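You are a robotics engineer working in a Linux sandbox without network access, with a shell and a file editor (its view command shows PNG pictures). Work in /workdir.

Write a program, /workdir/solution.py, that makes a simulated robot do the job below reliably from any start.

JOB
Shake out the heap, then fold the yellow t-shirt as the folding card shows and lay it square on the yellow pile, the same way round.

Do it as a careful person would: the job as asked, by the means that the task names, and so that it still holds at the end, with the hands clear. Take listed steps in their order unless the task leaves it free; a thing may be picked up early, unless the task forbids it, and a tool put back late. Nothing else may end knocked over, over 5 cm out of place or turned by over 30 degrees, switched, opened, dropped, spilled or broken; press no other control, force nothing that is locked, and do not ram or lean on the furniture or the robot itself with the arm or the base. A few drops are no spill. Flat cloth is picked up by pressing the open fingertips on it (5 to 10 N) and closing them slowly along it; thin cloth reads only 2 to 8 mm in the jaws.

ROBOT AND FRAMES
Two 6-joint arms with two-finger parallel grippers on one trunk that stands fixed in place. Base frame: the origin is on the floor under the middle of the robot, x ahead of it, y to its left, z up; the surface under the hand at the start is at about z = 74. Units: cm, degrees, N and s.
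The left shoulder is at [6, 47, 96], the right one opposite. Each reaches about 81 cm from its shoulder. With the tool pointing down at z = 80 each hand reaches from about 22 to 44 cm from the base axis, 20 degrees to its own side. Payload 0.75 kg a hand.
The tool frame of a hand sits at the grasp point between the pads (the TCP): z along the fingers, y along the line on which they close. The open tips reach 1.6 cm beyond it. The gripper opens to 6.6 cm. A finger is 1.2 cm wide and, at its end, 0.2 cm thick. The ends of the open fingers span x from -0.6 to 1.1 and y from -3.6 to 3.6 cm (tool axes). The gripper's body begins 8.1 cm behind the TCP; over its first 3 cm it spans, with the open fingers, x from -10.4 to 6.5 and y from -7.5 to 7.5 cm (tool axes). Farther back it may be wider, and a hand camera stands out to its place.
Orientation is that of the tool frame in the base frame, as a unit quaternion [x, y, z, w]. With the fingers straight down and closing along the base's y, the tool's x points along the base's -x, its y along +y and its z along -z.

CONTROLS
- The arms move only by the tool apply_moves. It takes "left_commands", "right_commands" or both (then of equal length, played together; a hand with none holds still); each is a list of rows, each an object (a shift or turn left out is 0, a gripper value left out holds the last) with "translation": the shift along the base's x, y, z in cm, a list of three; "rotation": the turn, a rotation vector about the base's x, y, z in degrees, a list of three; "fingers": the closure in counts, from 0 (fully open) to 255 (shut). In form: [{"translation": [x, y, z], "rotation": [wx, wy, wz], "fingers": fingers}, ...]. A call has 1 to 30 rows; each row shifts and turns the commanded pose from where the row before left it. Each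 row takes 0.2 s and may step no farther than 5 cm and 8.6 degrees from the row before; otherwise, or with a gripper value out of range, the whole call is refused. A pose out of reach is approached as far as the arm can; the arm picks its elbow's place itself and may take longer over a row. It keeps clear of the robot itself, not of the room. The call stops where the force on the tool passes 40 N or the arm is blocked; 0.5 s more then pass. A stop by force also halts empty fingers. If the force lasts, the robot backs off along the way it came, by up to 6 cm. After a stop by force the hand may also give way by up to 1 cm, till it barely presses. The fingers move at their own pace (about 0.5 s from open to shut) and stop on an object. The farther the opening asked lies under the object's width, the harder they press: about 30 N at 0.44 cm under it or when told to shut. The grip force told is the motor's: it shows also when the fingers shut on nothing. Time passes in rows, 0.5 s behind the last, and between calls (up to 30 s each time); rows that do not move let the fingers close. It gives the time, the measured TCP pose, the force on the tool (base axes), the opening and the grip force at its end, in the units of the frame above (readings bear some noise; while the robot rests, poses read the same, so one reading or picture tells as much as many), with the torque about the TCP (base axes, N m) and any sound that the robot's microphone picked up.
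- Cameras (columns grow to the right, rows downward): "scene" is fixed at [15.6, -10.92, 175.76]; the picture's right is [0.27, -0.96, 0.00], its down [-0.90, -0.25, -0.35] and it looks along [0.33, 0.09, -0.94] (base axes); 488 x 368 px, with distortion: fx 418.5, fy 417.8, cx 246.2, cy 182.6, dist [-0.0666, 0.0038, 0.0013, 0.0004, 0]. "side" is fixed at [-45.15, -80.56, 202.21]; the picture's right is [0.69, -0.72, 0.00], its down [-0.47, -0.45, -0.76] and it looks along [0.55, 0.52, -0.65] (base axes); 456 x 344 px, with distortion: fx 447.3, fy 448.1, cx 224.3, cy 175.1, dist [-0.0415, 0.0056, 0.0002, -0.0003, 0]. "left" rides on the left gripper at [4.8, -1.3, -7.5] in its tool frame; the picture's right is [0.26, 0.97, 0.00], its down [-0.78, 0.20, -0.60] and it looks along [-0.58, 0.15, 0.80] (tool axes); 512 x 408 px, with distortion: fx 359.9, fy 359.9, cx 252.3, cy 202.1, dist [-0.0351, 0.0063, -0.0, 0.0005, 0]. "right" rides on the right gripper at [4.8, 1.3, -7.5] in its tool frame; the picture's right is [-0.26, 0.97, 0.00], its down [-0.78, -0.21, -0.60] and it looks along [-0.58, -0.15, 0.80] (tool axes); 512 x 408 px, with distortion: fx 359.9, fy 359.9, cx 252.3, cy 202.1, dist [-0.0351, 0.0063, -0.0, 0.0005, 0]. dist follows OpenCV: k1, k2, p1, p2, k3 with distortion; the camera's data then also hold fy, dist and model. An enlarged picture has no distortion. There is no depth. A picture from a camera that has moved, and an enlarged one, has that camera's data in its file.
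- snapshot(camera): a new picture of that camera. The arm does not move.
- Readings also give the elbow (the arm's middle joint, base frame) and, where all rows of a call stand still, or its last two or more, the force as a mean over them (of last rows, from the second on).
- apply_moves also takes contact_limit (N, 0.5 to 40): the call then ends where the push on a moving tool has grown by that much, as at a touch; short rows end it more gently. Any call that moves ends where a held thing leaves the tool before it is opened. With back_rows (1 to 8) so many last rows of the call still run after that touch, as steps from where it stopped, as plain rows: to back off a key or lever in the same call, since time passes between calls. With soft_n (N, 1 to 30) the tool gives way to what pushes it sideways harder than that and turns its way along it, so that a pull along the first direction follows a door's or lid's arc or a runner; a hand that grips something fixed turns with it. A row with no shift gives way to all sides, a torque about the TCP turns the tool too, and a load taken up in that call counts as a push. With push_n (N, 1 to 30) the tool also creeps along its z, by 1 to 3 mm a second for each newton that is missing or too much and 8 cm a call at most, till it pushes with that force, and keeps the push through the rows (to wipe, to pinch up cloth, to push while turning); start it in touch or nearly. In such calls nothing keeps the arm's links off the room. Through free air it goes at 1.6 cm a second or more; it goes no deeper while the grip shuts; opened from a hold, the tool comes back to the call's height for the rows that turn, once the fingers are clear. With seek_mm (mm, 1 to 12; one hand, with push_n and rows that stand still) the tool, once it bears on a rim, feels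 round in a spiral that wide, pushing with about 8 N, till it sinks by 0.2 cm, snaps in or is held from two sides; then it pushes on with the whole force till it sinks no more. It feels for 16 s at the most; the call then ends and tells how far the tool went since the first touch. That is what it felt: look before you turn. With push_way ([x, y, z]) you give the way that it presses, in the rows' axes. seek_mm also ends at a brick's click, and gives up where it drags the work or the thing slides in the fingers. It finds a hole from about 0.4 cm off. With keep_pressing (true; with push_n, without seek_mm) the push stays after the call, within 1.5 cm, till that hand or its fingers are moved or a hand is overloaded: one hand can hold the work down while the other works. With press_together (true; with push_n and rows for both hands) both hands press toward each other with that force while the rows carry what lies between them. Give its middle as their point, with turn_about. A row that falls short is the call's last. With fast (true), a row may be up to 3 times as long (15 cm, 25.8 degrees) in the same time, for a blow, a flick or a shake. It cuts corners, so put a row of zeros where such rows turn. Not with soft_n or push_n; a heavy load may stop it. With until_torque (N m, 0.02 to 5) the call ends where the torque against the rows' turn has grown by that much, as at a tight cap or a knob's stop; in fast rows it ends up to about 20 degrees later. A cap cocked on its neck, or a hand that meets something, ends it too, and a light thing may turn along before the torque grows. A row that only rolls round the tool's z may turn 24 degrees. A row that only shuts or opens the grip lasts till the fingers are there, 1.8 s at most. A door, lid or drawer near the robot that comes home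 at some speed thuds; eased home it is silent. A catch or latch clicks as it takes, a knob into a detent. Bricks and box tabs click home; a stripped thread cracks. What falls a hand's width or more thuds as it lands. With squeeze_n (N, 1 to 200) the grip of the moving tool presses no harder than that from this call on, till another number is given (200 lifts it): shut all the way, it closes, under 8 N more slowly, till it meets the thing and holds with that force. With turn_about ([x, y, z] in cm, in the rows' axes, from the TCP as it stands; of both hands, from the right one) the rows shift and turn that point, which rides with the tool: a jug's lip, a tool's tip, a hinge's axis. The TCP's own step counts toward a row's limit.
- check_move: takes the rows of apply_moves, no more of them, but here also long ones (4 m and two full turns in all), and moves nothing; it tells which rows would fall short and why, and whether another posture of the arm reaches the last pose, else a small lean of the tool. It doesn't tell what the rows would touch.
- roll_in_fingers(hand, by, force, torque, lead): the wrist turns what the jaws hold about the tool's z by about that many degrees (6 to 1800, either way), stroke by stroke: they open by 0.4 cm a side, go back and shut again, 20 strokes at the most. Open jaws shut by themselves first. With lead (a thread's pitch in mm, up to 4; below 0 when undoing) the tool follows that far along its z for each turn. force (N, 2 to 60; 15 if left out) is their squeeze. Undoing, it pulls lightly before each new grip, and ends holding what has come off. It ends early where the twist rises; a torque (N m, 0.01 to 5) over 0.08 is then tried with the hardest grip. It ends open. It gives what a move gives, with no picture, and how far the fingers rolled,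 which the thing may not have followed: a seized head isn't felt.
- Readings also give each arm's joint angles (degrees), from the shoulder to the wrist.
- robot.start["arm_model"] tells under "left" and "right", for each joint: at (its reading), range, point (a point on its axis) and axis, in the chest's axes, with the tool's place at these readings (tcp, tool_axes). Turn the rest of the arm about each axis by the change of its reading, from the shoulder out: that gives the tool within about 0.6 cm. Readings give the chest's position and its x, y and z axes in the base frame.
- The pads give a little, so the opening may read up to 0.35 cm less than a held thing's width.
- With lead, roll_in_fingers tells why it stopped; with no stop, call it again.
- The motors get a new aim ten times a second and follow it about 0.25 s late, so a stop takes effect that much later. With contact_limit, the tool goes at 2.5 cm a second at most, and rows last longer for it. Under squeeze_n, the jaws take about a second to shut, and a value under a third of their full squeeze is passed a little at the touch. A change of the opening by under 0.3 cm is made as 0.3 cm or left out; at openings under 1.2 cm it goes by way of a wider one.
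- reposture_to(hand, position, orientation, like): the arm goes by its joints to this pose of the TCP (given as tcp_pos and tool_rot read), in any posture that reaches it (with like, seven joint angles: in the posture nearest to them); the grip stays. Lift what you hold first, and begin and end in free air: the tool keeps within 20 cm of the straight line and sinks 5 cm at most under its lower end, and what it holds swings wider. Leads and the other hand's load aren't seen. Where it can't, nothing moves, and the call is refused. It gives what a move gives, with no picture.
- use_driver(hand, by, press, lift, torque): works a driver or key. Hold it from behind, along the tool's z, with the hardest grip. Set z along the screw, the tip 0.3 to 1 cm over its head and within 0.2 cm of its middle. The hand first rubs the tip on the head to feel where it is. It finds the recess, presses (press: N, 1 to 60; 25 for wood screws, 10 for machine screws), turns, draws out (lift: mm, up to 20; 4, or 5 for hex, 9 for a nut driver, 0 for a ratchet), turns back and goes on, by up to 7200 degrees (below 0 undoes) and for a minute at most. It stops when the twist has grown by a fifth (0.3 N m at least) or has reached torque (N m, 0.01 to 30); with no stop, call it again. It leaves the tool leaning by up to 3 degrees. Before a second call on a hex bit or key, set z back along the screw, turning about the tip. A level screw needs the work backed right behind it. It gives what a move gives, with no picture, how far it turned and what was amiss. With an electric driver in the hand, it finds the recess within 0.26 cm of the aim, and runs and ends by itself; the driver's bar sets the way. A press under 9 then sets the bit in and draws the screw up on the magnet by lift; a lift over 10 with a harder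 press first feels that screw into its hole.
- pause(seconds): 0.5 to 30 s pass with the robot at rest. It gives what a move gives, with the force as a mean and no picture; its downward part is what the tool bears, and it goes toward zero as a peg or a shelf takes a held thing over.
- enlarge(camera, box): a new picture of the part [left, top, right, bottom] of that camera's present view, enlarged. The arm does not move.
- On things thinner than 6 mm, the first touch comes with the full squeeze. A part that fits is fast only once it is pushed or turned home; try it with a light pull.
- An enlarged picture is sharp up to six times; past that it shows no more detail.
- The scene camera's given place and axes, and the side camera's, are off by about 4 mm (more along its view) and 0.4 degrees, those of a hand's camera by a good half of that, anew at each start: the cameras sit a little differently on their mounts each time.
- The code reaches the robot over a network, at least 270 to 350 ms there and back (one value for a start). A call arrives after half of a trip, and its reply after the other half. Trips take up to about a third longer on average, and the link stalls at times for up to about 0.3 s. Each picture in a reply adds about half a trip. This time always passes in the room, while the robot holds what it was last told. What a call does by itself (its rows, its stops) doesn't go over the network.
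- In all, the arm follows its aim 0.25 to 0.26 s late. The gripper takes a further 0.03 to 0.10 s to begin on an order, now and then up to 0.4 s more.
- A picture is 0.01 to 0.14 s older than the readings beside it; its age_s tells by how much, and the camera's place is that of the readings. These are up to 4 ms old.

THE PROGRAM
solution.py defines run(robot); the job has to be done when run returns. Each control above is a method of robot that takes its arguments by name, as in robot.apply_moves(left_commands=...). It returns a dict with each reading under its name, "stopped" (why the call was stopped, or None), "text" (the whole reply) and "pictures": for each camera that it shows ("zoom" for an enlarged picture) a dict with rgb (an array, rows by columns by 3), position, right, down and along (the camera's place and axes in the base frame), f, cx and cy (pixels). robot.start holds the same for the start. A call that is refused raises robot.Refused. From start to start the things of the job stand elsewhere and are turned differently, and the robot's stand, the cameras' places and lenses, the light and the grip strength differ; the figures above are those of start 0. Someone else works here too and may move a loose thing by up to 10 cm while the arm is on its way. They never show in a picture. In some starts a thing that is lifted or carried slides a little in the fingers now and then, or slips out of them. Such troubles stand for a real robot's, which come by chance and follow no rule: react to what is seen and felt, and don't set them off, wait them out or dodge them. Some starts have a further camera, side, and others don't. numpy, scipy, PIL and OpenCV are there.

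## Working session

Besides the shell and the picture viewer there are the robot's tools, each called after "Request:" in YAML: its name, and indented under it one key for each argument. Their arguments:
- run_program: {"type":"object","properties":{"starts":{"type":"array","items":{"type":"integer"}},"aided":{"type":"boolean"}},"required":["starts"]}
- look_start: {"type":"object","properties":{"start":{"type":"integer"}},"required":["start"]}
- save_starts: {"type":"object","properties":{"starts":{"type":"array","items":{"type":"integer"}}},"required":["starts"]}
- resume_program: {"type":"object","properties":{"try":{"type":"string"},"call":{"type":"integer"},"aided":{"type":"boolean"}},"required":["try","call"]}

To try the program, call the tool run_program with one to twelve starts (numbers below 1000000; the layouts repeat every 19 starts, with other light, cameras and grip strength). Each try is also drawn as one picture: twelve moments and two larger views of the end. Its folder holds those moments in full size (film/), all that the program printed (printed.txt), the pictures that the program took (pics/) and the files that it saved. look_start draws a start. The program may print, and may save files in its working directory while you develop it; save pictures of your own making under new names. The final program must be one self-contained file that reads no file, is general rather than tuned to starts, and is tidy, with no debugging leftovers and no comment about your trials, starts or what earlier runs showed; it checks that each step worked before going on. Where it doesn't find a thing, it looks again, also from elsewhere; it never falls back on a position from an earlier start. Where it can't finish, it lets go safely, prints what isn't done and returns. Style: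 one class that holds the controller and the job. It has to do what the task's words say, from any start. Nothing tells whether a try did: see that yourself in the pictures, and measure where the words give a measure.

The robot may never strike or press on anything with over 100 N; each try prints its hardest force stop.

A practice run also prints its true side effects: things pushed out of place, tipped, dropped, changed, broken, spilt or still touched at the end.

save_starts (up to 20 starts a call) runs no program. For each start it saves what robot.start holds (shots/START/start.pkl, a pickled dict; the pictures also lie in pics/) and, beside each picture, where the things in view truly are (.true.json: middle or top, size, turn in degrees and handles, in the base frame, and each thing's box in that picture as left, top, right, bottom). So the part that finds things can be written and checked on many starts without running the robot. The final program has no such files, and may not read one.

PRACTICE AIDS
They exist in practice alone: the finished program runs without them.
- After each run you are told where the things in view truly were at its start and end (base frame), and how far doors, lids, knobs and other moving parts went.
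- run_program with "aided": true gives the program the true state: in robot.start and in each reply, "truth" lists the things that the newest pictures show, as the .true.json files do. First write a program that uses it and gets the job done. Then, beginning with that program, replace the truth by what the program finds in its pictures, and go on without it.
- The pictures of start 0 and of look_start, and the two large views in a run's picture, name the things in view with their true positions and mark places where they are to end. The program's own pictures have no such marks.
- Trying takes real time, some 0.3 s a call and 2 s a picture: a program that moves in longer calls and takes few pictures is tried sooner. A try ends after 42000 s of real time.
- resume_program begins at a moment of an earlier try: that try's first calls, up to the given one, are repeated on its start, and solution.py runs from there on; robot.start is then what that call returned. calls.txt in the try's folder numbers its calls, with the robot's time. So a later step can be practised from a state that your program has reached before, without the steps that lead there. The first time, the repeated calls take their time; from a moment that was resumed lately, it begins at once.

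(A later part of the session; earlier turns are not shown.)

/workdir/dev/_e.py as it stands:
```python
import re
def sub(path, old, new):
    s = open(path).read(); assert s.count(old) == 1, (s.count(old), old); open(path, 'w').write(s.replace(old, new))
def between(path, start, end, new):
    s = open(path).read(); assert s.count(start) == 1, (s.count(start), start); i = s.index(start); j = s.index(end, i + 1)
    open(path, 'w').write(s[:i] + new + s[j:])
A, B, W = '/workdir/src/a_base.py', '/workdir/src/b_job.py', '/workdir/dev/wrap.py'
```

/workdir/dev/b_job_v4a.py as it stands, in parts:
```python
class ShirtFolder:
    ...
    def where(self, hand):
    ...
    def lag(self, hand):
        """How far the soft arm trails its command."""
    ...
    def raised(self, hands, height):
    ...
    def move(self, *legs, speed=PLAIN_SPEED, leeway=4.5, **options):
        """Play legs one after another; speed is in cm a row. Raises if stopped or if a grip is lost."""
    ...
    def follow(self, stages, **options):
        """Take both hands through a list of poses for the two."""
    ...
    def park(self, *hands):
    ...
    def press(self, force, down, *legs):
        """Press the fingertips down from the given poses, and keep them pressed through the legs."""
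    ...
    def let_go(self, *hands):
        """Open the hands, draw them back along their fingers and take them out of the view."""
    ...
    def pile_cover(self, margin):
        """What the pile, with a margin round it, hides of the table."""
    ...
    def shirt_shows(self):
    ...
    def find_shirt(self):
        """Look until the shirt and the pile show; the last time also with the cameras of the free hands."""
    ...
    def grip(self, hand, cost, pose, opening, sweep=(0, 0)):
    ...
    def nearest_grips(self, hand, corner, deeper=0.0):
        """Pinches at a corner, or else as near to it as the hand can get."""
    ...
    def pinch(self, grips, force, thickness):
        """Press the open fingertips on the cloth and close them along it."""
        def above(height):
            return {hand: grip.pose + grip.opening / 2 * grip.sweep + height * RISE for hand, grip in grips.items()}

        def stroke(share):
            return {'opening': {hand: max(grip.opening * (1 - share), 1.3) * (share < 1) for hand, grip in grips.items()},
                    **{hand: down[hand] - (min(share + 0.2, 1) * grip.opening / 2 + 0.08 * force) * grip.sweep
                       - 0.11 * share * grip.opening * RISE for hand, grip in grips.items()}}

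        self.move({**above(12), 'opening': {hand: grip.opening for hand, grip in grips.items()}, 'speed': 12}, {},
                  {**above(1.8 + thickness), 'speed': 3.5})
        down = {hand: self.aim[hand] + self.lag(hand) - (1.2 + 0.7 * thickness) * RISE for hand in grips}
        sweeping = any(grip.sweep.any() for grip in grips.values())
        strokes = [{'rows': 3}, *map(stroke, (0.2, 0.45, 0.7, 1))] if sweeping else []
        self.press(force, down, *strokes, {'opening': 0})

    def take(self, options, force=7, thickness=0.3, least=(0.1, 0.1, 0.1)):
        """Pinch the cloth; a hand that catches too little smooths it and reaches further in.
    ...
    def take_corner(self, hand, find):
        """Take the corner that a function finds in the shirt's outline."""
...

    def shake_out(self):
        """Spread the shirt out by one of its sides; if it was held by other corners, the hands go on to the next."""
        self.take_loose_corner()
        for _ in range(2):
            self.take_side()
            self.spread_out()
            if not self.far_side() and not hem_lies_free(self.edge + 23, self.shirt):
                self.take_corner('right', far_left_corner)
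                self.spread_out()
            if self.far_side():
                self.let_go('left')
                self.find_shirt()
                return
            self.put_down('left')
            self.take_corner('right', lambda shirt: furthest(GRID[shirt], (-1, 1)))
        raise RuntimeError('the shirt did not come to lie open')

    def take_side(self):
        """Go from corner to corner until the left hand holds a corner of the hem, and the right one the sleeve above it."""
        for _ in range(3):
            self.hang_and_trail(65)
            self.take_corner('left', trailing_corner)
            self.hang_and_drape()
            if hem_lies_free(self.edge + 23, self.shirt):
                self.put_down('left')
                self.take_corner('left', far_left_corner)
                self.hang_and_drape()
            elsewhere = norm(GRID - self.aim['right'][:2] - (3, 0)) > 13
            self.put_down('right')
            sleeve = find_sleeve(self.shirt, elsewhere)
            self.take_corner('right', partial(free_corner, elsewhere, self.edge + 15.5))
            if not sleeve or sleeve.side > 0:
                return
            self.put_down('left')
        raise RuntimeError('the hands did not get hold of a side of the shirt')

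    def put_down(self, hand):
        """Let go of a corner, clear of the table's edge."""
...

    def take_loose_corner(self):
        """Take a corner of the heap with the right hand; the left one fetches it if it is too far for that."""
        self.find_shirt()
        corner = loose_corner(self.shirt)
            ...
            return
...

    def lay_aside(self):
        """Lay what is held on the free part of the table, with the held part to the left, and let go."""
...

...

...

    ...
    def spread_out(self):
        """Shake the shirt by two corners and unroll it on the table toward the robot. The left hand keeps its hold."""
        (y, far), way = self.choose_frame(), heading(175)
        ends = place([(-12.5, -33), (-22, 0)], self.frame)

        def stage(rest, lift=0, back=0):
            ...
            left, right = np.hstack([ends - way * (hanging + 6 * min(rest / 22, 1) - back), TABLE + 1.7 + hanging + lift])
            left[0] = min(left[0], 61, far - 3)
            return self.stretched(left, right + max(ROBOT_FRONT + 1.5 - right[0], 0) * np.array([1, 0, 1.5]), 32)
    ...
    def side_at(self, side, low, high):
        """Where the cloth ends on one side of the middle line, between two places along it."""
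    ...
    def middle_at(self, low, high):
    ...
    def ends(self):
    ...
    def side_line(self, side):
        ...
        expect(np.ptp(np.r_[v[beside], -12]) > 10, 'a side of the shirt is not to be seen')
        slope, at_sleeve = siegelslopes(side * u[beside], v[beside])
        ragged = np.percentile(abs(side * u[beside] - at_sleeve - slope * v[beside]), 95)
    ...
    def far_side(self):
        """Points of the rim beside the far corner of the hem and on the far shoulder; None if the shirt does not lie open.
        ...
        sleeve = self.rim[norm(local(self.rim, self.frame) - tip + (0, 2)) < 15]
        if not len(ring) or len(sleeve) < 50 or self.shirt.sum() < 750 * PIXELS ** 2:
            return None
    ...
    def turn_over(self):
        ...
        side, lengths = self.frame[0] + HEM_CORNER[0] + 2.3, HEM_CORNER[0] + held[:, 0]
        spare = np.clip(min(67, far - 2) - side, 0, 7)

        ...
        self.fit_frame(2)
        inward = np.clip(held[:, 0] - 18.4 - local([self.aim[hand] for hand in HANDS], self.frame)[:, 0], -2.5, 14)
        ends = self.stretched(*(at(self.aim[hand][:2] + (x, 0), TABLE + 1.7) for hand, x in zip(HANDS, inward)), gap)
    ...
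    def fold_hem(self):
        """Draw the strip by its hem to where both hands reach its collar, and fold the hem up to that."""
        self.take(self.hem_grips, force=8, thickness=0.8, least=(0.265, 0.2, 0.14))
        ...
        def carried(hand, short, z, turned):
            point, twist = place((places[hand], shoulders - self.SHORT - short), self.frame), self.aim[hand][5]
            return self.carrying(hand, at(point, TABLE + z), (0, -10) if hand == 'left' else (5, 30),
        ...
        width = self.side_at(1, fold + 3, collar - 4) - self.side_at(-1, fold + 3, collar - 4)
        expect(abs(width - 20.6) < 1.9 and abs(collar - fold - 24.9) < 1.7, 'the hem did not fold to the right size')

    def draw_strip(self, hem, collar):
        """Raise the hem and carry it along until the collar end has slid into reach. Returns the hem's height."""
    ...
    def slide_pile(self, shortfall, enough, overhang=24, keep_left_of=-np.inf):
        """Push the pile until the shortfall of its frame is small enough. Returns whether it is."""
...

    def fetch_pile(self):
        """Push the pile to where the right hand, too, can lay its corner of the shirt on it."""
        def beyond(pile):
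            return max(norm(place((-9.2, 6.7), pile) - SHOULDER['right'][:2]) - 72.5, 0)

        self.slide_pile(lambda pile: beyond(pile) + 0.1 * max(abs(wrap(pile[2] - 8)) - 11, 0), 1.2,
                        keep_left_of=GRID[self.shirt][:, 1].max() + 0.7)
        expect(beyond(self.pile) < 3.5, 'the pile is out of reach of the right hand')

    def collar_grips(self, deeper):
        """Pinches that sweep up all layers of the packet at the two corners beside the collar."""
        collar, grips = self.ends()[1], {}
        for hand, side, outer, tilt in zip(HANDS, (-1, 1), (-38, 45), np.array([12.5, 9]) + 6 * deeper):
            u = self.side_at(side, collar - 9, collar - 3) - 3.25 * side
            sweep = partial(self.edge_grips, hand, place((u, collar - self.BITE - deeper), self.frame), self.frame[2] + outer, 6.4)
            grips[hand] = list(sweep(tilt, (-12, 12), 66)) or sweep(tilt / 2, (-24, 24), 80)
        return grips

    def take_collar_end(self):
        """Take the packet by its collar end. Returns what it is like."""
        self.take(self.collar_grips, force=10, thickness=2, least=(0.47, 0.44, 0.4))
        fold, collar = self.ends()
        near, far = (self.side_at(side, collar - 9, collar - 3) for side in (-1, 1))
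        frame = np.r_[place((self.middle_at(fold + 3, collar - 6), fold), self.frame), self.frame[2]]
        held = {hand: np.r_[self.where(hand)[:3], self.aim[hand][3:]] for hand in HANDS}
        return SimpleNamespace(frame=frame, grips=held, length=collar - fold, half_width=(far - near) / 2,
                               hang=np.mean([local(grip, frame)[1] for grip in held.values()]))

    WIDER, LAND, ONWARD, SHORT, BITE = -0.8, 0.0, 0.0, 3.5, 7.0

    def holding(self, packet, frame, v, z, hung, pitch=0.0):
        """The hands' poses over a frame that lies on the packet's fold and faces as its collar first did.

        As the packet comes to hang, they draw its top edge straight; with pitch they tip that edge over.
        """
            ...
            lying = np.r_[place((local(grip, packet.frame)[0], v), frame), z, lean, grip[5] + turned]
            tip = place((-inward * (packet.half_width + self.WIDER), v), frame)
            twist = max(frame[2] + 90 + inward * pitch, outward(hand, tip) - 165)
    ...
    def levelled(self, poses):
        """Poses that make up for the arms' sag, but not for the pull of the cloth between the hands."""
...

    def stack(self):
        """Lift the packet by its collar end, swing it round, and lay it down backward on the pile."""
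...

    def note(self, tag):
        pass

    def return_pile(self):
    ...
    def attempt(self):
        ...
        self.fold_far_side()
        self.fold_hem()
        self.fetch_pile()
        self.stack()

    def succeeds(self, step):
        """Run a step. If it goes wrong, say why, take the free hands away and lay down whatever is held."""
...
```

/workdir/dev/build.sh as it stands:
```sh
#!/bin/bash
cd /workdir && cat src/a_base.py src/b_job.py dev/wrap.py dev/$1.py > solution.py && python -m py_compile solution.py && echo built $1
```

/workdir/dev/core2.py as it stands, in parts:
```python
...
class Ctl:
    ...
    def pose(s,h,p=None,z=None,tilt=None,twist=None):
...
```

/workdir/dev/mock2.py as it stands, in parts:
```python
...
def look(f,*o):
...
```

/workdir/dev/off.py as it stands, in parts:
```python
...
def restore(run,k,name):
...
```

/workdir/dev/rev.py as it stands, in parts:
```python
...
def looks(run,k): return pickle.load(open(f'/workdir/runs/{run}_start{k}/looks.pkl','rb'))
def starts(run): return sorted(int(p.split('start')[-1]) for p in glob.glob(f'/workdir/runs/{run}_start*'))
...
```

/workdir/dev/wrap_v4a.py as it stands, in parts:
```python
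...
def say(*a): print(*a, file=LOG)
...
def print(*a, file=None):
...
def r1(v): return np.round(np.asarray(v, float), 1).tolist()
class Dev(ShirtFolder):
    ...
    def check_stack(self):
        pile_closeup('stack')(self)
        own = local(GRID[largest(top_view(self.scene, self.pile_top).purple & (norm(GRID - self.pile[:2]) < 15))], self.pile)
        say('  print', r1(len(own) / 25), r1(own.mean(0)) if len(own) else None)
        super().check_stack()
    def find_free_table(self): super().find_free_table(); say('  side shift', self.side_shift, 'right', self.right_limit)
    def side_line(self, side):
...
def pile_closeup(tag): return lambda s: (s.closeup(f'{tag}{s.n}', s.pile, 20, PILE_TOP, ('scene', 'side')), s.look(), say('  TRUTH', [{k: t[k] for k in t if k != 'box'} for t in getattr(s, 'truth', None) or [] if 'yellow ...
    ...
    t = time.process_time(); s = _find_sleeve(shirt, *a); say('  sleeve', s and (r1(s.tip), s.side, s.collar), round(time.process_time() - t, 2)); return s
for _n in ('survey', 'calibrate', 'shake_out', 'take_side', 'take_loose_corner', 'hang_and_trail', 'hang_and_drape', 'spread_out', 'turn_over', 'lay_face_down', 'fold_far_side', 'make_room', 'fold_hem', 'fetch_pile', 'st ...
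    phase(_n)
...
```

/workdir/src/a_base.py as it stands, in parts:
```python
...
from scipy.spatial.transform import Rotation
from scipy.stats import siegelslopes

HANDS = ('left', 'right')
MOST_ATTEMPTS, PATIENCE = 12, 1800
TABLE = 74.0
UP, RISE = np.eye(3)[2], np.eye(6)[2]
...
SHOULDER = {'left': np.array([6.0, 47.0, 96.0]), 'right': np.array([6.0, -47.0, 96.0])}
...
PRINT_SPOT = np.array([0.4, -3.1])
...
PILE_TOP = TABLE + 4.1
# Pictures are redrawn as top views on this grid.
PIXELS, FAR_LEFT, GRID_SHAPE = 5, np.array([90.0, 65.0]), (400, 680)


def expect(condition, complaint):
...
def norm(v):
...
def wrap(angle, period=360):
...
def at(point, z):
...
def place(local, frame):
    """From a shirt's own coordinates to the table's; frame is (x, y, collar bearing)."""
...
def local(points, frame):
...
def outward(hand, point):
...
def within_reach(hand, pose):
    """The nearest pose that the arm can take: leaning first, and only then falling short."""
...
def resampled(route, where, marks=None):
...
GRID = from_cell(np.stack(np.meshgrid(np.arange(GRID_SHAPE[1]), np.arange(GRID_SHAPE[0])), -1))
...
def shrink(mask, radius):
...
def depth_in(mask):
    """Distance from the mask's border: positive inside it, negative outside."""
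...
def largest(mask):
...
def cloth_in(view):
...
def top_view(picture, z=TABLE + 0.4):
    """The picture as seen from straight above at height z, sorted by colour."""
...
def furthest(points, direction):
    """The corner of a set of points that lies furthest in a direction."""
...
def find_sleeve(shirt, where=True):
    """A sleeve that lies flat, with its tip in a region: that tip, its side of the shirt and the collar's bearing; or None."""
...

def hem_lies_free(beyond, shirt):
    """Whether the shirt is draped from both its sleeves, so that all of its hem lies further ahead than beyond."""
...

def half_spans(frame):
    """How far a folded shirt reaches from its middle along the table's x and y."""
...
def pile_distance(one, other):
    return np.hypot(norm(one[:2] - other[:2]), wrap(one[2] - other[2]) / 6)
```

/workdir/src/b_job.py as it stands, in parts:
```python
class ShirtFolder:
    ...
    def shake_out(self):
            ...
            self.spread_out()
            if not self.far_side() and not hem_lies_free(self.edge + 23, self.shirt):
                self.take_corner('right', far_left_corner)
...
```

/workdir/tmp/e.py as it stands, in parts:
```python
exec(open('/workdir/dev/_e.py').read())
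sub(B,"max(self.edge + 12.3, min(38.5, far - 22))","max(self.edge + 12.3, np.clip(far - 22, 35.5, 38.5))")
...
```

```bash
cd /workdir && cat > tmp/ed47.py <<'EOF'
exec(open('/workdir/dev/_e.py').read())
# 1
sub(A, 'from scipy.stats import siegelslopes', 'from scipy.stats import theilslopes')
sub(B, "slope, at_sleeve = siegelslopes(side * u[beside], v[beside])", "slope, at_sleeve = theilslopes(side * u[beside], v[beside], method='joint')[:2]")
sub(B, "held[:, 0] - 18.4 - local(", "held[:, 0] - (18.4, 19.2) - local(")
sub(B, "min(67, far - 2) - side", "min(67, far - 0.5) - side")
# 2
sub(B, "place([(-12.5, -33), (-22, 0)], self.frame)", "place([(-14, -33), (-22, 0)], self.frame)")
sub(B, "left[0] = min(left[0], 61, far - 3)", "left[0] = min(left[0], self.frame[0] + 26, far)")
# 3
between(A, 'def hem_lies_free(', 'def half_spans(', '''def far_part(shirt):
    """Which part of a draped shirt lies furthest from the robot, going by how the cloth widens from there."""
    x, y = GRID[shirt].T
    first, second, third = (np.ptp(y[abs(x - max(x.max() - back, x.min())) < 0.3]) for back in (3, 6, 9))
    return 'sleeve' if second < 27.5 else 'collar' if third - first > 13 else 'hem'


def draped_sleeve(shirt):
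    """A sleeve's tip, when the shirt has been draped toward the robot from any two of its corners."""
    return furthest(GRID[shirt], {'sleeve': (1, 0), 'collar': (0.3, 1), 'hem': (-1, 1)}[far_part(shirt)])


def hem_lies_free(beyond, shirt):
    """Whether the shirt is draped from both its sleeves, so that all of its hem lies further ahead than beyond."""
    return GRID[shirt][:, 0].max() > beyond and far_part(shirt) != 'sleeve' and not find_sleeve(shirt)


''')
between(B, '    def shake_out(self):', '    def take_side(self):', '''    def shake_out(self):
        """Spread the shirt out by one of its sides; if it was held by other corners, begin again at a sleeve."""
        first_corner = loose_corner
        for _ in range(3):
            self.take_first_corner(first_corner)
            self.take_side()
            self.spread_out()
            if not self.far_side() and far_part(self.shirt) == 'collar':
                self.take_corner('right', draped_sleeve)
                self.spread_out()
            if self.far_side():
                self.let_go('left')
                self.find_shirt()
                return
            self.put_down('left')
            first_corner = draped_sleeve if self.shirt.sum() > OPEN_AREA else loose_corner
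        raise RuntimeError('the shirt did not come to lie open')

''')
between(B, '    def take_loose_corner(self):', '    def lay_aside(self):', '''    def take_first_corner(self, find):
        """Take a corner with the right hand; the left one fetches it if it is too far for that."""
        self.find_shirt()
        corner = find(self.shirt)
        left, right = (min((norm(grip.pose[:2] - corner) for grip in self.nearest_grips(hand, corner)), default=99)
                       for hand in HANDS)
        if right <= max(left, 3.3):
            self.take_corner('right', find)
            return
        self.take_corner('left', find)
        self.lay_aside()
        self.find_shirt()
        self.take_corner('right', lambda shirt: furthest(GRID[shirt], (0, 1)))

''')
sub(B, "self.shirt.sum() < 750 * PIXELS ** 2", "self.shirt.sum() < OPEN_AREA")
sub(A, "PIXELS, FAR_LEFT, GRID_SHAPE = 5, np.array([90.0, 65.0]), (400, 680)\n", "PIXELS, FAR_LEFT, GRID_SHAPE = 5, np.array([90.0, 65.0]), (400, 680)\nOPEN_AREA = 750 * PIXELS ** 2\n")
sub(W, "'take_loose_corner'", "'take_first_corner'")
# 4
sub(B, """        self.press(force, down, *strokes, {'opening': 0})
""", """        held = set(self.held)
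        try:
            self.press(force, down, *strokes, {'opening': 0})
        except RuntimeError as trouble:
            expect(self.held == held, trouble)
            self.press(force / 2, self.raised(grips, 0), {'opening': 0})
""")
# 5
sub(B, "shoulders - self.SHORT - short", "shoulders - 4.1 - short")
sub(B, '''        """Draw the strip by its hem to where both hands reach its collar, and fold the hem up to that."""''',
 '''        """Draw the strip to where both hands reach its collar, and fold the hem up to that. Returns the packet's length."""''')
sub(B, """'the hem did not fold to the right size')
""", """'the hem did not fold to the right size')
        return collar - fold
""")
between(B, '    def fetch_pile(self):', '    def holding(self', '''    def fetch_pile(self):
        """Push the pile to where the right hand, too, can lay its corner of the shirt on it."""
        home = (self.pile_was or [self.pile])[0]

        def beyond(pile):
            return max(norm(place((-9.2, 6.7), pile) - SHOULDER['right'][:2]) - 72.5, 0)

        def askew(pile):
            return max(abs(wrap(pile[2] - 8)) - 11, 0) + max(abs(wrap(pile[2] - home[2])) - 16, 0)

        self.slide_pile(lambda pile: beyond(pile) + 0.1 * askew(pile), 1.2, keep_left_of=GRID[self.shirt][:, 1].max() + 0.7)
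        expect(beyond(self.pile) < 3.5, 'the pile is out of reach of the right hand')

    def collar_grips(self, deeper):
        """Pinches that sweep up all layers of the packet at the two corners beside the collar."""
        collar, tilt, grips = self.ends()[1], 9 - 5 * deeper, {}
        for hand, side, outer in zip(HANDS, (-1, 1), (-38, 45)):
            spot = self.side_at(side, collar - 9, collar - 3) - 3.25 * side, collar - 7 - deeper
            sweep = partial(self.edge_grips, hand, place(spot, self.frame), self.frame[2] + outer, 6.4)
            grips[hand] = list(sweep(tilt, (-12, 12), 66)) or sweep(tilt / 2, (-24, 24), 80)
        return grips

    def take_collar_end(self, length):
        """Take the packet by its collar end. Returns what it is like."""
        self.take(self.collar_grips, force=10, thickness=2, least=(0.47, 0.44, 0.4))
        collar = self.ends()[1]
        fold = collar - length
        near, far = (self.side_at(side, collar - 9, collar - 3) for side in (-1, 1))
        frame = np.r_[place((self.middle_at(fold + 3, collar - 6), fold), self.frame), self.frame[2]]
        held = {hand: np.r_[self.where(hand)[:3], self.aim[hand][3:]] for hand in HANDS}
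        return SimpleNamespace(frame=frame, grips=held, length=length, half_width=(far - near) / 2,
                               hang=np.mean([local(grip, frame)[1] for grip in held.values()]))

''')
sub(B, "(packet.half_width + self.WIDER)", "(packet.half_width - 1.4)")
between(B, '    def stack(self):', '    def note(self, tag):', '''    def laying_frame(self, packet, v=0.0, aside=0.0):
        """The frame under the hands, when they have gone v from over the pile's fold toward its collar.

        It makes up for a packet that hangs crooked, so that its print would land aside.
        """
        u = -0.5 - aside * (1.73 - 1.33 * v / packet.hang)
        facing = packet.frame[2] + wrap(self.pile[2] + 270 - packet.frame[2]) - 90
        return np.r_[place((u, v - 0.3 - packet.length / 2), self.pile), facing - 3 + 2.2 * aside]

    def swing_round(self, packet):
        """Lift the packet until it hangs, and turn it round on the way to the pile."""
        hang, first, last = packet.hang, packet.frame, self.laying_frame(packet)
        high, lifted = PILE_TOP + hang + 4, np.r_[place((0, hang / 2), first), first[2]]
        rising = [(hang - 1, TABLE + 6, 0), (0.7 * hang, TABLE + 0.75 * hang, 0.15), (hang / 2, TABLE + hang + 2, 0.3),
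                  (hang / 2, high, 0.3)]
        self.follow([self.holding(packet, first, *stage) for stage in rising]
                    + [self.holding(packet, lifted + share * (last - lifted), 0, high, 0.3 + 0.7 * share)
                       for share in np.linspace(0.1, 1, 10)], speed=3.5)
        self.note('hang')
        expect(min(map(self.width, HANDS)) > 0.32, 'some layers slipped from the fingers')

    def lay_on_pile(self, packet):
        """Set the fold on the pile's and lay the packet down backward; if it lands aside, raise it and aim anew."""
        hang, aside = packet.hang, 0.0
        path = resampled([(0, hang + 1.5, 0), (0.5, hang - 0.5, 12), (0.5 * hang, 0.75 * hang, 25),
                          (0.8 * hang, 0.45 * hang, 38), (hang, 4, 50)], np.linspace(0, 1, 9))

        def over(v, z, pitch=0.0):
            return self.holding(packet, self.laying_frame(packet, v, aside), 0, PILE_TOP + z, 1, pitch)

        for tries_left in (2, 1, 0):
            self.follow([self.levelled(over(0, hang + 5)), over(0, hang + 2.5)], speed=2)
            for stages in (path[:1], path[1:5], path[5:]):
                self.follow([self.levelled(over(*stage)) for stage in stages], speed=3)
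            self.note('laid')
            spot = self.print_on_pile()
            if spot is None or abs(spot[0] - 0.75) < 0.55 or not tries_left:
                return
            self.follow([self.levelled(over(*stage)) for stage in [*path[::-1], (0, hang + 4)]], speed=3)
            aside = np.clip(aside + spot[0] - 0.75, -2.5, 2.5)

    def stack(self, length):
        """Turn the packet over onto the pile, and smooth the corners by which it was held."""
        packet = self.take_collar_end(length)
        self.print_spot, self.pile_top = None, PILE_TOP + 2.5
        self.swing_round(packet)
        self.lay_on_pile(packet)
        self.let_go(*HANDS)
        self.note('stack')
        for start, end in (((0, -1), (0, 13.5)), ((2, -1), (9.5, 12.5)), ((-2, -1), (-9.5, 12.5))):
            self.stroke(start, end)
        self.park('left')
        self.check_stack()

    def stroke(self, start, end):
        """Brush the shirt on the pile with the spread fingers of the left hand."""
        first, last = (np.r_[point, PILE_TOP + 3.1, 0, 0, self.pile[2] - 180] for point in place([start, end], self.pile))
        self.move({'left': first + 12 * RISE, 'opening': 4, 'speed': 10}, {}, {'left': first + 3 * RISE})
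        sag = self.lag('left') * RISE
        self.move({'left': [first + sag, last + sag]}, {'left': last + 8 * RISE}, speed=2.5)

    def print_on_pile(self):
        """Where on the pile the print of the topmost shirt lies; None unless all of it shows."""
        self.look()
        purple = largest(top_view(self.scene, self.pile_top).purple & (norm(GRID - self.pile[:2]) < 15))
        return local(GRID[purple].mean(0), self.pile) if purple.sum() > 19 * PIXELS ** 2 else None

    def check_stack(self):
        """The shirt's print has to show where the pile's did, and no cloth beside the pile."""
        spot = self.print_on_pile()
        beside = cloth_in(self.view) & (norm(GRID - self.pile[:2]) < 24) & ~self.pile_cover(2.2)
        expect(not shrink(beside, 0.4).any() and not self.shirt_shows(), 'the shirt does not lie square on the pile')
        expect(spot is not None and (abs(spot - PRINT_SPOT) < (3.1, 2.3)).all(),
               'the shirt does not lie smooth and face up on the pile')
        self.print_spot = spot

    def clear_pile(self):
        """Take the shirt off the pile, by its middle or by a part that hangs over."""
        def on_top(deeper):
            spot = at(place((0, 10 * deeper - 2), self.pile), PILE_TOP)
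            return {'left': [self.grip('left', 0, within_reach('left', np.r_[spot, 0, 0, outward('left', spot)]), 4.5)]}

        self.look()
        if not self.shirt_shows():
            self.take(on_top, thickness=2.5)
        elif (self.shirt & self.pile_cover(2)).any():
            self.take_corner('left', lambda shirt: GRID.reshape(-1, 2)[depth_in(shirt).argmax()])
        if self.held:
            self.move(self.raised(['left'], 22), speed=4)
            self.lay_aside()
        self.print_spot, self.pile_top = PRINT_SPOT, PILE_TOP
        self.look()

''')
sub(B, """        self.fold_hem()
        self.fetch_pile()
        self.stack()
""", """        length = self.fold_hem()
        self.fetch_pile()
        self.stack(length)
""")
# wrap
sub(W, """        pile_closeup('stack')(self)
        own = local(GRID[largest(top_view(self.scene, self.pile_top).purple & (norm(GRID - self.pile[:2]) < 15))], self.pile)
        say('  print', r1(len(own) / 25), r1(own.mean(0)) if len(own) else None)
        super().check_stack()
""", """        pile_closeup('brush')(self); self.say_print()
        super().check_stack()
    def say_print(self):
        own = local(GRID[largest(top_view(self.scene, self.pile_top).purple & (norm(GRID - self.pile[:2]) < 15))], self.pile)
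        say('  print', r1(len(own) / 25), r1(own.mean(0)) if len(own) else None)
    def print_on_pile(self):
        s = super().print_on_pile(); say('  spot', s is not None and r1(s), 'corners', r1(local(self.T['corners'], self.pile)) if self.T else ''); return s
""")
sub(W, """    def note(self, tag):
""", """    def note(self, tag):
        if tag == 'stack': pile_closeup('stack')(self); self.say_print(); return
""")
EOF
python tmp/ed47.py && cat > dev/v5.py <<'EOF'

WALL = 7800
SOFT = ()
def variant(start): return {}
def main(d):
    if not d.succeeds(d.survey): return
    for attempt in range(MOST_ATTEMPTS):
        say('## attempt', attempt)
        if d.succeeds(d.attempt):
            d.succeeds(d.return_pile); say('## DONE', 'wall', round(time.time() - d.t0), 'pile off', r1(pile_distance(d.pile_was[0], d.pile)) if d.pile_was else 0)
            pile_closeup('end')(d)
            return
EOF
dev/build.sh v5 && for k in 9 12; do python dev/mock2.py $k; grep -c . tmp/mock/start$k/log.txt; grep '!!\|##\|Traceback\|Error' tmp/mock/start$k/log.txt | head; done; grep -A60 '== stack' tmp/mock/start9/log.txt | cut -c1-200 | head -90
```

```text
built v5
407
## attempt 0
!! EXPECT the shirt does not lie square on the pile
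!! EXPECT the shirt does not lie smooth and face up on the pile
## DONE wall 23 pile off 0.0
343
## attempt 0
!! EXPECT the shirt does not lie square on the pile
!! EXPECT the shirt does not lie smooth and face up on the pile
## DONE wall 19 pile off 0.0
== stack call 189 wall 16 t 285.6
  ends [-12.1, 12.3] sides [-10.1, 10.1]
  pinch {'left': [36.7, -7.6, 74.0, 20.8, -6.9, -42.7], 'right': [50.4, -7.8, 74.0, -3.0, 9.4, 41.4]} [6.4, 6.4]
[190] stack 11r wall 16 t 288.7  
     l [34.5, -9.9, 78.4, 21.9, -9.2, -42.7] err [-0.0, -0.0, 0.6] F [0.2, -0.5, 0.0] w 6.392941176470588 q [53, 22, 0, 66, 0, 94, 53]
     r [52.5, -10.2, 78.4, -1.4, 10.6, 41.4] err [-0.0, -0.0, 0.6] F [-0.5, 0.4, 0.4] w 6.392941176470588 q [27, 3, 0, 94, 0, 84, 27]
[191] stack 13r push wall 16 t 292.2  
     l [37.2, -7.0, 74.5, 20.8, -6.9, -42.7] err [-0.0, -0.0, 0.6] F [0.2, -0.5, 0.0] w 0.3 q [53, 22, 0, 66, 0, 94, 53]
     r [49.8, -7.2, 74.5, -2.2, 10.1, 41.4] err [-0.0, -0.0, 0.6] F [-0.5, 0.4, 0.4] w 0.3 q [27, 3, 0, 94, 0, 84, 27]
  widths [0.6, 0.6] {'left': [0.5, 0.6], 'right': [-0.5, 0.6]} gap 12.6
  ends [-12.1, 12.3] sides [-10.1, 10.1]
[192] stack 30r wall 16 t 299.1  
      clear 21.3
     l [28.7, 29.9, 99.4, -4.3, -61.5, -94.0] err [-0.0, -0.0, 0.6] F [0.2, -0.5, 0.0] w 0.3 q [53, 22, 0, 66, 0, 94, 53]
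     r [27.4, 12.5, 99.4, 2.7, 38.4, -94.0] err [-0.0, -0.0, 0.6] F [-0.5, 0.4, 0.4] w 0.3 q [27, 3, 0, 94, 0, 84, 27]
  at hang {'left': [8.2, -12.0, 99.4], 'right': [-9.2, -12.9, 99.4]} [0.6, 0.6]
[195] stack 2r wall 16 t 300.4  
      clear 21.3
     l [28.7, 29.9, 97.9, -4.3, -61.5, -94.0] err [-0.0, -0.0, 0.6] F [0.2, -0.5, 0.0] w 0.3 q [53, 22, 0, 66, 0, 94, 53]
     r [27.4, 12.5, 97.9, 2.7, 38.4, -94.0] err [-0.0, -0.0, 0.6] F [-0.5, 0.4, 0.4] w 0.3 q [27, 3, 0, 94, 0, 84, 27]
[196] stack 1r wall 16 t 301.5  
      clear 21.3
     l [28.7, 29.9, 96.3, -4.3, -61.5, -94.0] err [-0.0, -0.0, 0.6] F [0.2, -0.5, 0.0] w 0.3 q [53, 22, 0, 66, 0, 94, 53]
     r [27.5, 12.5, 96.3, 2.7, 38.4, -94.0] err [-0.0, -0.0, 0.6] F [-0.5, 0.4, 0.4] w 0.3 q [27, 3, 0, 94, 0, 84, 27]
[197] stack 5r wall 16 t 303.4  
      clear 21.5
     l [37.0, 29.7, 90.7, -4.3, -61.5, -69.0] err [-0.0, -0.0, 0.6] F [0.2, -0.5, 0.0] w 0.3 q [53, 22, 0, 66, 0, 94, 53]
     r [35.8, 12.4, 90.7, 2.7, 38.4, -101.7] err [-0.0, -0.0, 0.6] F [-0.5, 0.4, 0.4] w 0.3 q [27, 3, 0, 94, 0, 84, 27]
[198] stack 4r wall 16 t 305.1  
      clear 22.1
     l [45.4, 29.6, 82.1, -4.3, -61.5, -44.0] err [-0.0, -0.0, 0.6] F [0.2, -0.5, 0.0] w 0.3 q [53, 22, 0, 66, 0, 94, 53]
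     r [44.2, 12.2, 82.1, 5.7, 43.0, -107.8] err [-0.0, -0.0, 0.6] F [-0.5, 0.4, 0.4] w 0.3 q [27, 3, 0, 94, 0, 84, 27]
  at laid {'left': [8.2, 4.7, 82.1], 'right': [-9.2, 3.8, 82.1]} [0.6, 0.6]
  look v19_stack 201 T [[50.7, -17.1, 74.1], [46.2, -11.8, 74.1], [50.0, -0.4, 74.1], [52.5, -8.7, 74.1]] neck [50.7, -9.4, 81.6] open 0.17 top 84.3 pile [40.5, 21.5, -1.0]
  spot [-3.0, 6.9] corners [[-29.1, -2.9], [-41.0, 13.5], [-32.7, 18.2], [-20.0, 7.0]]
[202] stack 10r wall 17 t 308.0  
      clear 21.3
     l [28.7, 29.9, 98.8, -4.3, -61.5, -94.0] err [-0.0, -0.0, 0.6] F [0.2, -0.5, 0.0] w 0.3 q [53, 22, 0, 66, 0, 94, 53]
     r [27.5, 12.5, 98.8, 2.7, 38.4, -94.0] err [-0.0, -0.0, 0.6] F [-0.5, 0.4, 0.4] w 0.3 q [27, 3, 0, 94, 0, 84, 27]
[203] stack 4r wall 17 t 309.7  
      clear 21.3
     l [29.6, 34.1, 97.9, -10.2, -60.8, -99.5] err [-0.0, -0.0, 0.6] F [0.2, -0.5, 0.0] w 0.3 q [53, 22, 0, 66, 0, 94, 53]
     r [26.7, 17.0, 97.9, 6.4, 38.0, -92.9] err [-0.0, -0.0, 0.6] F [-0.5, 0.4, 0.4] w 0.3 q [27, 3, 0, 94, 0, 84, 27]
[204] stack 1r wall 17 t 310.8  
      clear 21.3
     l [29.6, 34.1, 96.3, -10.2, -60.8, -99.5] err [-0.0, -0.0, 0.6] F [0.2, -0.5, 0.0] w 0.3 q [53, 22, 0, 66, 0, 94, 53]
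     r [26.7, 17.0, 96.3, 6.4, 38.0, -92.9] err [-0.0, -0.0, 0.6] F [-0.5, 0.4, 0.4] w 0.3 q [27, 3, 0, 94, 0, 84, 27]
[205] stack 5r wall 17 t 312.7  
      clear 21.5
     l [37.9, 32.3, 90.7, -10.2, -60.8, -74.5] err [-0.0, -0.0, 0.6] F [0.2, -0.5, 0.0] w 0.3 q [53, 22, 0, 66, 0, 94, 53]
     r [35.0, 15.1, 90.7, 6.4, 38.0, -100.0] err [-0.0, -0.0, 0.6] F [-0.5, 0.4, 0.4] w 0.3 q [27, 3, 0, 94, 0, 84, 27]
[206] stack 5r wall 17 t 314.6  
      clear 22.1
     l [46.3, 30.5, 82.1, -10.2, -60.8, -49.5] err [-0.0, -0.0, 0.6] F [0.2, -0.5, 0.0] w 0.3 q [53, 22, 0, 66, 0, 94, 53]
     r [43.4, 13.3, 82.1, 8.7, 41.8, -106.8] err [-0.0, -0.0, 0.6] F [-0.5, 0.4, 0.4] w 0.3 q [27, 3, 0, 94, 0, 84, 27]
  at laid {'left': [9.1, 5.6, 82.1], 'right': [-8.1, 3.0, 82.1]} [0.6, 0.6]
  look v20_stack 209 T [[50.7, -17.1, 74.1], [46.2, -11.8, 74.1], [50.0, -0.4, 74.1], [52.5, -8.7, 74.1]] neck [50.7, -9.4, 81.6] open 0.17 top 84.3 pile [40.5, 21.5, -1.0]
  spot [-3.0, 6.9] corners [[-29.1, -2.9], [-41.0, 13.5], [-32.7, 18.2], [-20.0, 7.0]]
[210] stack 10r wall 18 t 317.5  
      clear 21.3
     l [29.6, 34.1, 98.8, -10.2, -60.8, -99.5] err [-0.0, -0.0, 0.6] F [0.2, -0.5, 0.0] w 0.3 q [53, 22, 0, 66, 0, 94, 53]
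```

```bash
cd /workdir && cat > tmp/hf.py <<'EOF'
import sys; sys.path.insert(0,'/workdir/dev')
from off import *
for run in sys.argv[1].split(','):
  for k in starts(run):
    for L in looks(run,k):
        if 'hang_and_drape' not in L['name'] or not L['T'] or len(L['held'])<2: continue
        try: self=restore(run,k,L)
        except Exception as e: continue
        if not self.shirt_shows(): continue
        T=np.array(L['T']['own_corners']); cls=''.join('HHSS'[norm(T[:,:2]-L['held'][h][:2]).argmin()] for h in HANDS)
        x,y=GRID[self.shirt].T; old=x.max()>self.edge+23 and np.ptp(y[abs(x-x.max()+6)<.3])>30 and not find_sleeve(self.shirt)
        new=hem_lies_free(self.edge+23,self.shirt)
        if old or new or cls=='SS': print(run,k,L['name'],cls,old,new,far_part(self.shirt),round(x.max()-self.edge))
EOF
python tmp/hf.py 043,044,045,046; timeout 500 python tmp/ps.py 3 4 10 12 18 17 7 2>&1 | tail -30
```

```text
043 58 v27_hang_and_drape SS False False hem 11
043 63 v20_hang_and_drape SS True True hem 34
043 68 v19_hang_and_drape SS True True hem 33
043 83 v17_hang_and_drape HS False True hem 24
4 [38.0, 36.0, 5.0] 1+1:1.9/-3 1+1:0.6/-1 1+1:0.2/-2 cpu 0.1
10 [46.0, 31.0, 25.0] 2+2:0.7/4 2+2:1.5/-8 2+2:2.6/-29 cpu 1.0
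12 [39.0, 39.0, 0.0] 1+1:1.5/2 1+1:1.8/1 1+1:1.5/6 cpu 0.1
18 [48.0, 33.0, -24.0] 2+2:0.8/-1 2+2:0.5/-3 3+2:2.5/-2 cpu 0.4
17 [38.0, 35.0, -10.0] 1+1:2.7/2 1+1:0.9/-0 1+1:1.7/1 cpu 0.3
7 [53.0, 40.0, -10.0] 2+2:1.4/-5 2+2:1.9/-7 3+3:0.8/-7 cpu 0.3
```

```bash
cd /workdir && sed -i 's/hem_lies_free(self.edge + 23/hem_lies_free(self.edge + 27/' src/b_job.py && cat tmp/ps.py; timeout 550 python tmp/ps.py 14 10 2 8 2>&1 | tail -30; grep -h "push \|== fetch\|== return\|look.*\(fetch\|return\)" runs/046_start86/log.txt | grep -v '^\[' | sed 's/T \[\[.*pile/pile/' | cut -c1-150
```

```text
"""Offline: fetch and return the pile with noisy pushes, for each layout."""
import sys; sys.path.insert(0,'/workdir/dev')
from off import *
import time
by={}
for run in('040','041','042','043'):
    for k in starts(run):
        if os.path.exists(f'runs/{run}_start{k}/looks.pkl') and looks(run,k) and looks(run,k)[0]['name'].endswith('survey'): by[k%19]=(run,k)
rng=np.random.default_rng(1); N=int(sys.argv[1])
for lay in [int(a) for a in sys.argv[2:]] or sorted(by):
    run,k=by[lay]; LL=looks(run,k); f=restore(run,k,[L for L in LL if 'loose' in L['name']][0]); home=f.pile.copy()
    f.move=lambda *a,**k:None; f.park=lambda *a:None
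    def look():
        d=f.pile-f.pile_was[-1]; n=norm(d[:2]); f.pile=f.pile+np.r_[rng.normal(0,.7,2),rng.normal(0,2.5+.2*n)-.15*d[2]]; cnt[0]+=1
    f.look=look; f.shirt=(abs(GRID-(40,1))<(10,12.5)).all(-1); out=[]; t=time.process_time()
    for i in range(N):
        f.pile=home.copy(); f.pile_was=[]; cnt=[0]
        f.make_room(); ym=rng.uniform(8.5,12); f.shirt=(abs(GRID-(40,ym-12.5))<(10,12.5)).all(-1)
        try: f.fetch_pile(); ok=''
        except RuntimeError: ok=f"X{np.round(f.pile).tolist()},{ym:.1f} "
        n=cnt[0]; at_=f.pile.copy()
        f.return_pile()
        e=f.pile-home; out.append(f"{ok}{n}+{cnt[0]-n}:{norm(e[:2]):.1f}/{e[2]:.0f}"+(f' {np.round(at_).tolist()}' if norm(e[:2])>4.3 else ''))
    print(lay,np.round(home).tolist(),' '.join(out),f'cpu {(time.process_time()-t)/N:.1f}',flush=True)
10 [46.0, 31.0, 25.0] 2+2:0.5/-10 2+3:0.6/-7 2+2:0.5/-14 2+2:0.4/-7 2+2:3.0/-27 2+2:0.8/-2 2+4:3.9/-34 2+2:1.1/-2 2+3:1.3/3 2+3:1.3/-4 2+2:0.7/-7 2+2:1.1/-3 2+4:1.4/-9 2+3:1.6/0 cpu 0.8
2 [51.0, 28.0, 18.0] 2+2:0.5/-9 2+2:1.6/2 2+2:0.5/-8 2+1:1.7/-2 2+3:0.2/-5 X[37.0, 24.0, 20.0],8.8 1+1:0.8/4 2+2:1.2/-8 2+1:1.4/0 2+1:1.6/6 2+2:1.9/-6 1+1:1.2/4 2+2:1.4/-8 2+2:0.4/-3 2+2:1.0/1 cpu 0.3
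8 [44.0, 31.0, 13.0] 2+1:0.3/-9 2+2:0.1/1 2+3:1.2/-5 1+2:1.2/-11 2+2:0.1/2 2+2:0.6/4 3+3:2.1/7 2+2:1.4/-0 2+2:1.5/-4 2+2:1.2/7 2+2:0.7/-9 2+4:1.4/-0 3+3:1.2/-3 2+2:0.5/-2 cpu 0.3
== fetch_pile call 123 wall 3139 t 252.5
  push [294.0, 11.0, -28.0, 24.0] left [45.7, 45.9, 75.1, 4.9, -11.0, 114.0]
  look v16_fetch_pile 127 pile [48.9, 19.9, -1.5]
  push [178.5, 6.5, 0.0, 24.0] left [64.7, 19.5, 75.1, 24.0, -0.6, -1.5]
  look v17_fetch_pile 131 pile [41.5, 19.0, 4.5]
== return_pile call 166 wall 4054 t 332.2
  push [-1.5, 6.5, 0.0, 0.0] left [25.9, 19.5, 75.1, 4.0, -0.1, -181.5]
  look v24_return_pile 170 pile [48.2, 19.2, 0.0]
  push [90.0, 11.0, -4.0, 0.0] left [47.4, 6.5, 75.1, -0.0, -0.0, -90.0]
  look v25_return_pile 174 pile [48.1, 30.4, -3.5]
```

```bash
cd /workdir && cat > tmp/ed47b.py <<'EOF'
exec(open('/workdir/dev/_e.py').read())
sub(B, "+ max(abs(wrap(pile[2] - home[2])) - 16, 0)", "+ 3 * max(abs(wrap(pile[2] - home[2])) - 15, 0)")
sub(A, "wrap(one[2] - other[2]) / 6)", "wrap(one[2] - other[2]) / 5)")
EOF
python tmp/ed47b.py; (timeout 550 python tmp/ps.py 30 10 2 2>&1 | tail -30) & (timeout 550 python tmp/ps.py 20 18 7 17 5 2>&1 | tail); wait
```

```text
10 [46.0, 31.0, 25.0] 3+2:0.2/-3 2+3:0.6/-7 3+3:1.3/-2 2+3:0.3/-4 2+2:1.1/-5 2+2:1.5/-3 2+2:0.7/-2 2+2:0.7/-9 4+3:0.8/-10 2+3:1.6/-7 2+2:1.5/-3 2+2:0.4/-8 2+2:1.7/-3 X[39.0, 23.0, 18.0],9.3 2+2:1.0/6 2+2:0.6/-6 2+3:0.6/-13 2+3:0.5/-2 2+2:0.8/-14 6+4:0.3/-5 3+2:0.8/-4 2+3:0.4/-8 2+3:1.5/0 2+2:0.2/-6 2+2:0.6/7 2+2:1.0/-1 2+2:1.4/1 2+4:0.6/-1 2+2:1.5/-0 3+2:1.4/4 3+2:1.8/5 cpu 0.3
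2 [51.0, 28.0, 18.0] 2+2:1.0/-9 2+1:1.9/3 2+2:1.0/-0 3+2:1.3/-6 2+1:1.4/4 3+2:1.3/7 2+1:1.0/-4 2+2:0.4/-6 2+2:1.9/5 1+1:1.0/4 5+4:0.6/-10 2+1:1.7/6 2+2:1.4/1 2+2:1.4/-8 1+1:1.0/-3 2+3:0.8/-14 2+2:1.2/-4 2+3:1.1/-8 2+3:0.2/9 2+2:1.3/-10 2+2:0.5/0 2+1:2.2/-8 2+2:0.9/-4 2+2:1.9/2 1+2:0.4/1 2+3:0.8/-14 2+1:1.2/-6 2+2:1.0/-3 2+2:0.7/0 2+3:1.1/-9 cpu 0.3
18 [48.0, 33.0, -24.0] 3+4:1.7/-1 2+2:1.4/5 2+2:0.6/-1 3+3:1.4/1 3+2:1.7/-9 3+4:1.3/7 2+2:0.9/4 3+4:1.3/-4 2+2:2.3/-0 2+1:2.7/6 3+2:2.0/-2 3+4:0.3/-7 2+4:2.5/-1 2+2:1.4/1 2+2:0.5/-6 2+2:0.8/-2 2+2:0.9/-1 2+2:0.5/1 2+2:1.8/2 2+2:0.1/4 cpu 0.6
7 [53.0, 40.0, -10.0] 3+3:1.4/-3 3+3:0.9/-1 3+3:0.5/2 2+2:1.0/-3 3+3:1.9/1 2+3:2.0/-9 3+3:0.6/9 2+2:0.4/2 2+2:1.8/-1 2+2:0.6/-2 3+4:2.3/0 5+9:0.5/2 3+3:2.0/6 3+2:2.1/12 2+2:2.4/-1 2+4:1.1/-1 3+4:1.7/7 2+2:0.5/5 4+5:1.4/8 2+2:1.4/-14 cpu 0.8
17 [38.0, 35.0, -10.0] 1+1:0.3/-0 1+1:2.0/7 1+1:1.0/-2 1+1:1.4/-7 1+1:1.7/2 1+1:0.8/8 1+1:1.4/7 1+1:0.9/-0 1+1:1.6/1 1+1:0.2/2 1+1:1.1/-1 1+1:0.6/-2 1+1:0.8/-5 1+1:1.0/-5 1+1:0.7/-5 1+1:1.4/7 1+1:0.6/-3 1+2:2.0/-1 1+1:1.0/2 1+1:1.1/3 cpu 0.1
5 [46.0, 43.0, 1.0] 2+2:2.0/4 2+2:1.1/-1 3+4:0.3/0 2+2:0.6/-8 3+2:1.4/-2 2+2:2.0/4 3+4:0.7/6 2+2:2.2/-2 2+3:1.7/5 2+3:1.2/-6 2+3:1.2/7 2+5:1.4/2 2+2:0.4/6 2+2:1.4/0 1+3:1.5/-9 2+2:0.2/-2 2+2:1.2/-3 2+2:2.9/-7 2+2:2.0/-4 3+2:2.0/-1 cpu 0.3
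```

```bash
cd /workdir && dev/build.sh v5 && python dev/mock2.py 4 && grep '!!\|##\|Traceback\|Error' tmp/mock/start4/log.txt | head; grep -A25 '== spread_out' tmp/mock/start4/log.txt | cut -c1-150 | head -30; cp src/a_base.py dev/a_base_v5.py; cp src/b_job.py dev/b_job_v5.py; cp dev/wrap.py dev/wrap_v5.py
```

```text
built v5
## attempt 0
!! EXPECT the shirt does not lie square on the pile
!! EXPECT the shirt does not lie smooth and face up on the pile
## DONE wall 22 pile off 0.0
== spread_out call 123 wall 8 t 142.0
  plan [36.8, -25.6, -90.0] [7.4, 58.8]
[124] spread_out 11r wall 8 t 145.1  
      clear 25.1
     l [48.6, 5.1, 133.2, 53.5, -52.6, -111.0] err [-0.0, -0.0, 0.6] F [0.3, -0.8, -0.3] w 0.3 q [50, 8, 0, 83, 0, 90, 50]
     r [45.7, -26.3, 138.3, 55.9, 29.1, 105.5] err [0.0, -0.0, 0.6] F [0.9, -0.2, 0.1] w 0.3 q [52, 16, 0, 71, 0, 94, 51]
[125] spread_out 12r wall 8 t 148.4  
      clear 25.1
     l [48.6, 5.1, 133.2, 53.5, -52.6, -111.0] err [-0.0, -0.0, 0.6] F [0.3, -0.8, -0.3] w 0.3 q [50, 8, 0, 83, 0, 90, 50]
     r [45.7, -26.3, 138.3, 55.9, 29.1, 105.5] err [0.0, -0.0, 0.6] F [0.9, -0.2, 0.1] w 0.3 q [52, 16, 0, 71, 0, 94, 51]
[126] spread_out 9r wall 8 t 151.1  
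      clear 22.4
     l [58.8, 3.0, 125.2, 61.5, -51.2, -111.0] err [0.0, -0.0, 0.6] F [0.3, -0.8, -0.3] w 0.3 q [50, 8, 0, 83, 0, 90, 50]
     r [69.6, -26.6, 130.3, 81.4, 26.1, 105.5] err [0.0, -0.0, 0.6] F [0.9, -0.2, 0.1] w 0.3 q [52, 16, 0, 71, 0, 94, 51]
[127] spread_out 23r wall 8 t 156.6  
      clear 11.6
     l [22.8, 7.4, 76.3, -0.0, 0.0, -111.0] err [0.0, -0.0, 0.6] F [0.3, -0.8, -0.3] w 0.3 q [50, 8, 0, 83, 0, 90, 50]
     r [20.9, -23.2, 85.4, -0.0, -0.0, 105.5] err [0.0, -0.0, 0.6] F [0.9, -0.2, 0.1] w 0.3 q [52, 16, 0, 71, 0, 94, 51]
[128] spread_out 6r wall 8 t 158.7  
     r [20.9, -23.2, 94.9, -0.0, -0.0, 105.5] err [0.0, -0.0, 0.6] F [0.9, -0.2, 0.1] w 3.2094117647058824 q [52, 16, 0, 71, 0, 94, 51]
[129] spread_out 9r wall 9 t 161.4  
     r [20.0, -66.0, 104.6, -0.0, 0.0, -53.6] err [0.0, 0.0, 0.6] F [0.9, -0.2, 0.1] w 3.2094117647058824 q [52, 16, 0, 71, 0, 94, 51]
  look v06_spread_out 130 T [[40.6, -8.1, 74.1], [36.9, -2.3, 74.1], [42.3, 8.4, 74.1], [43.6, -0.1, 74.1]] neck [41.7, -0.6, 81.6] open 0.17 top 84.3
[131] shake_out 6r wall 9 t 163.5  
     l [22.8, 7.4, 85.8, -0.0, 0.0, -111.0] err [0.0, -0.0, 0.6] F [0.3, -0.8, -0.3] w 3.2094117647058824 q [50, 8, 0, 83, 0, 90, 50]
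[132] shake_out 9r wall 9 t 166.2  
```

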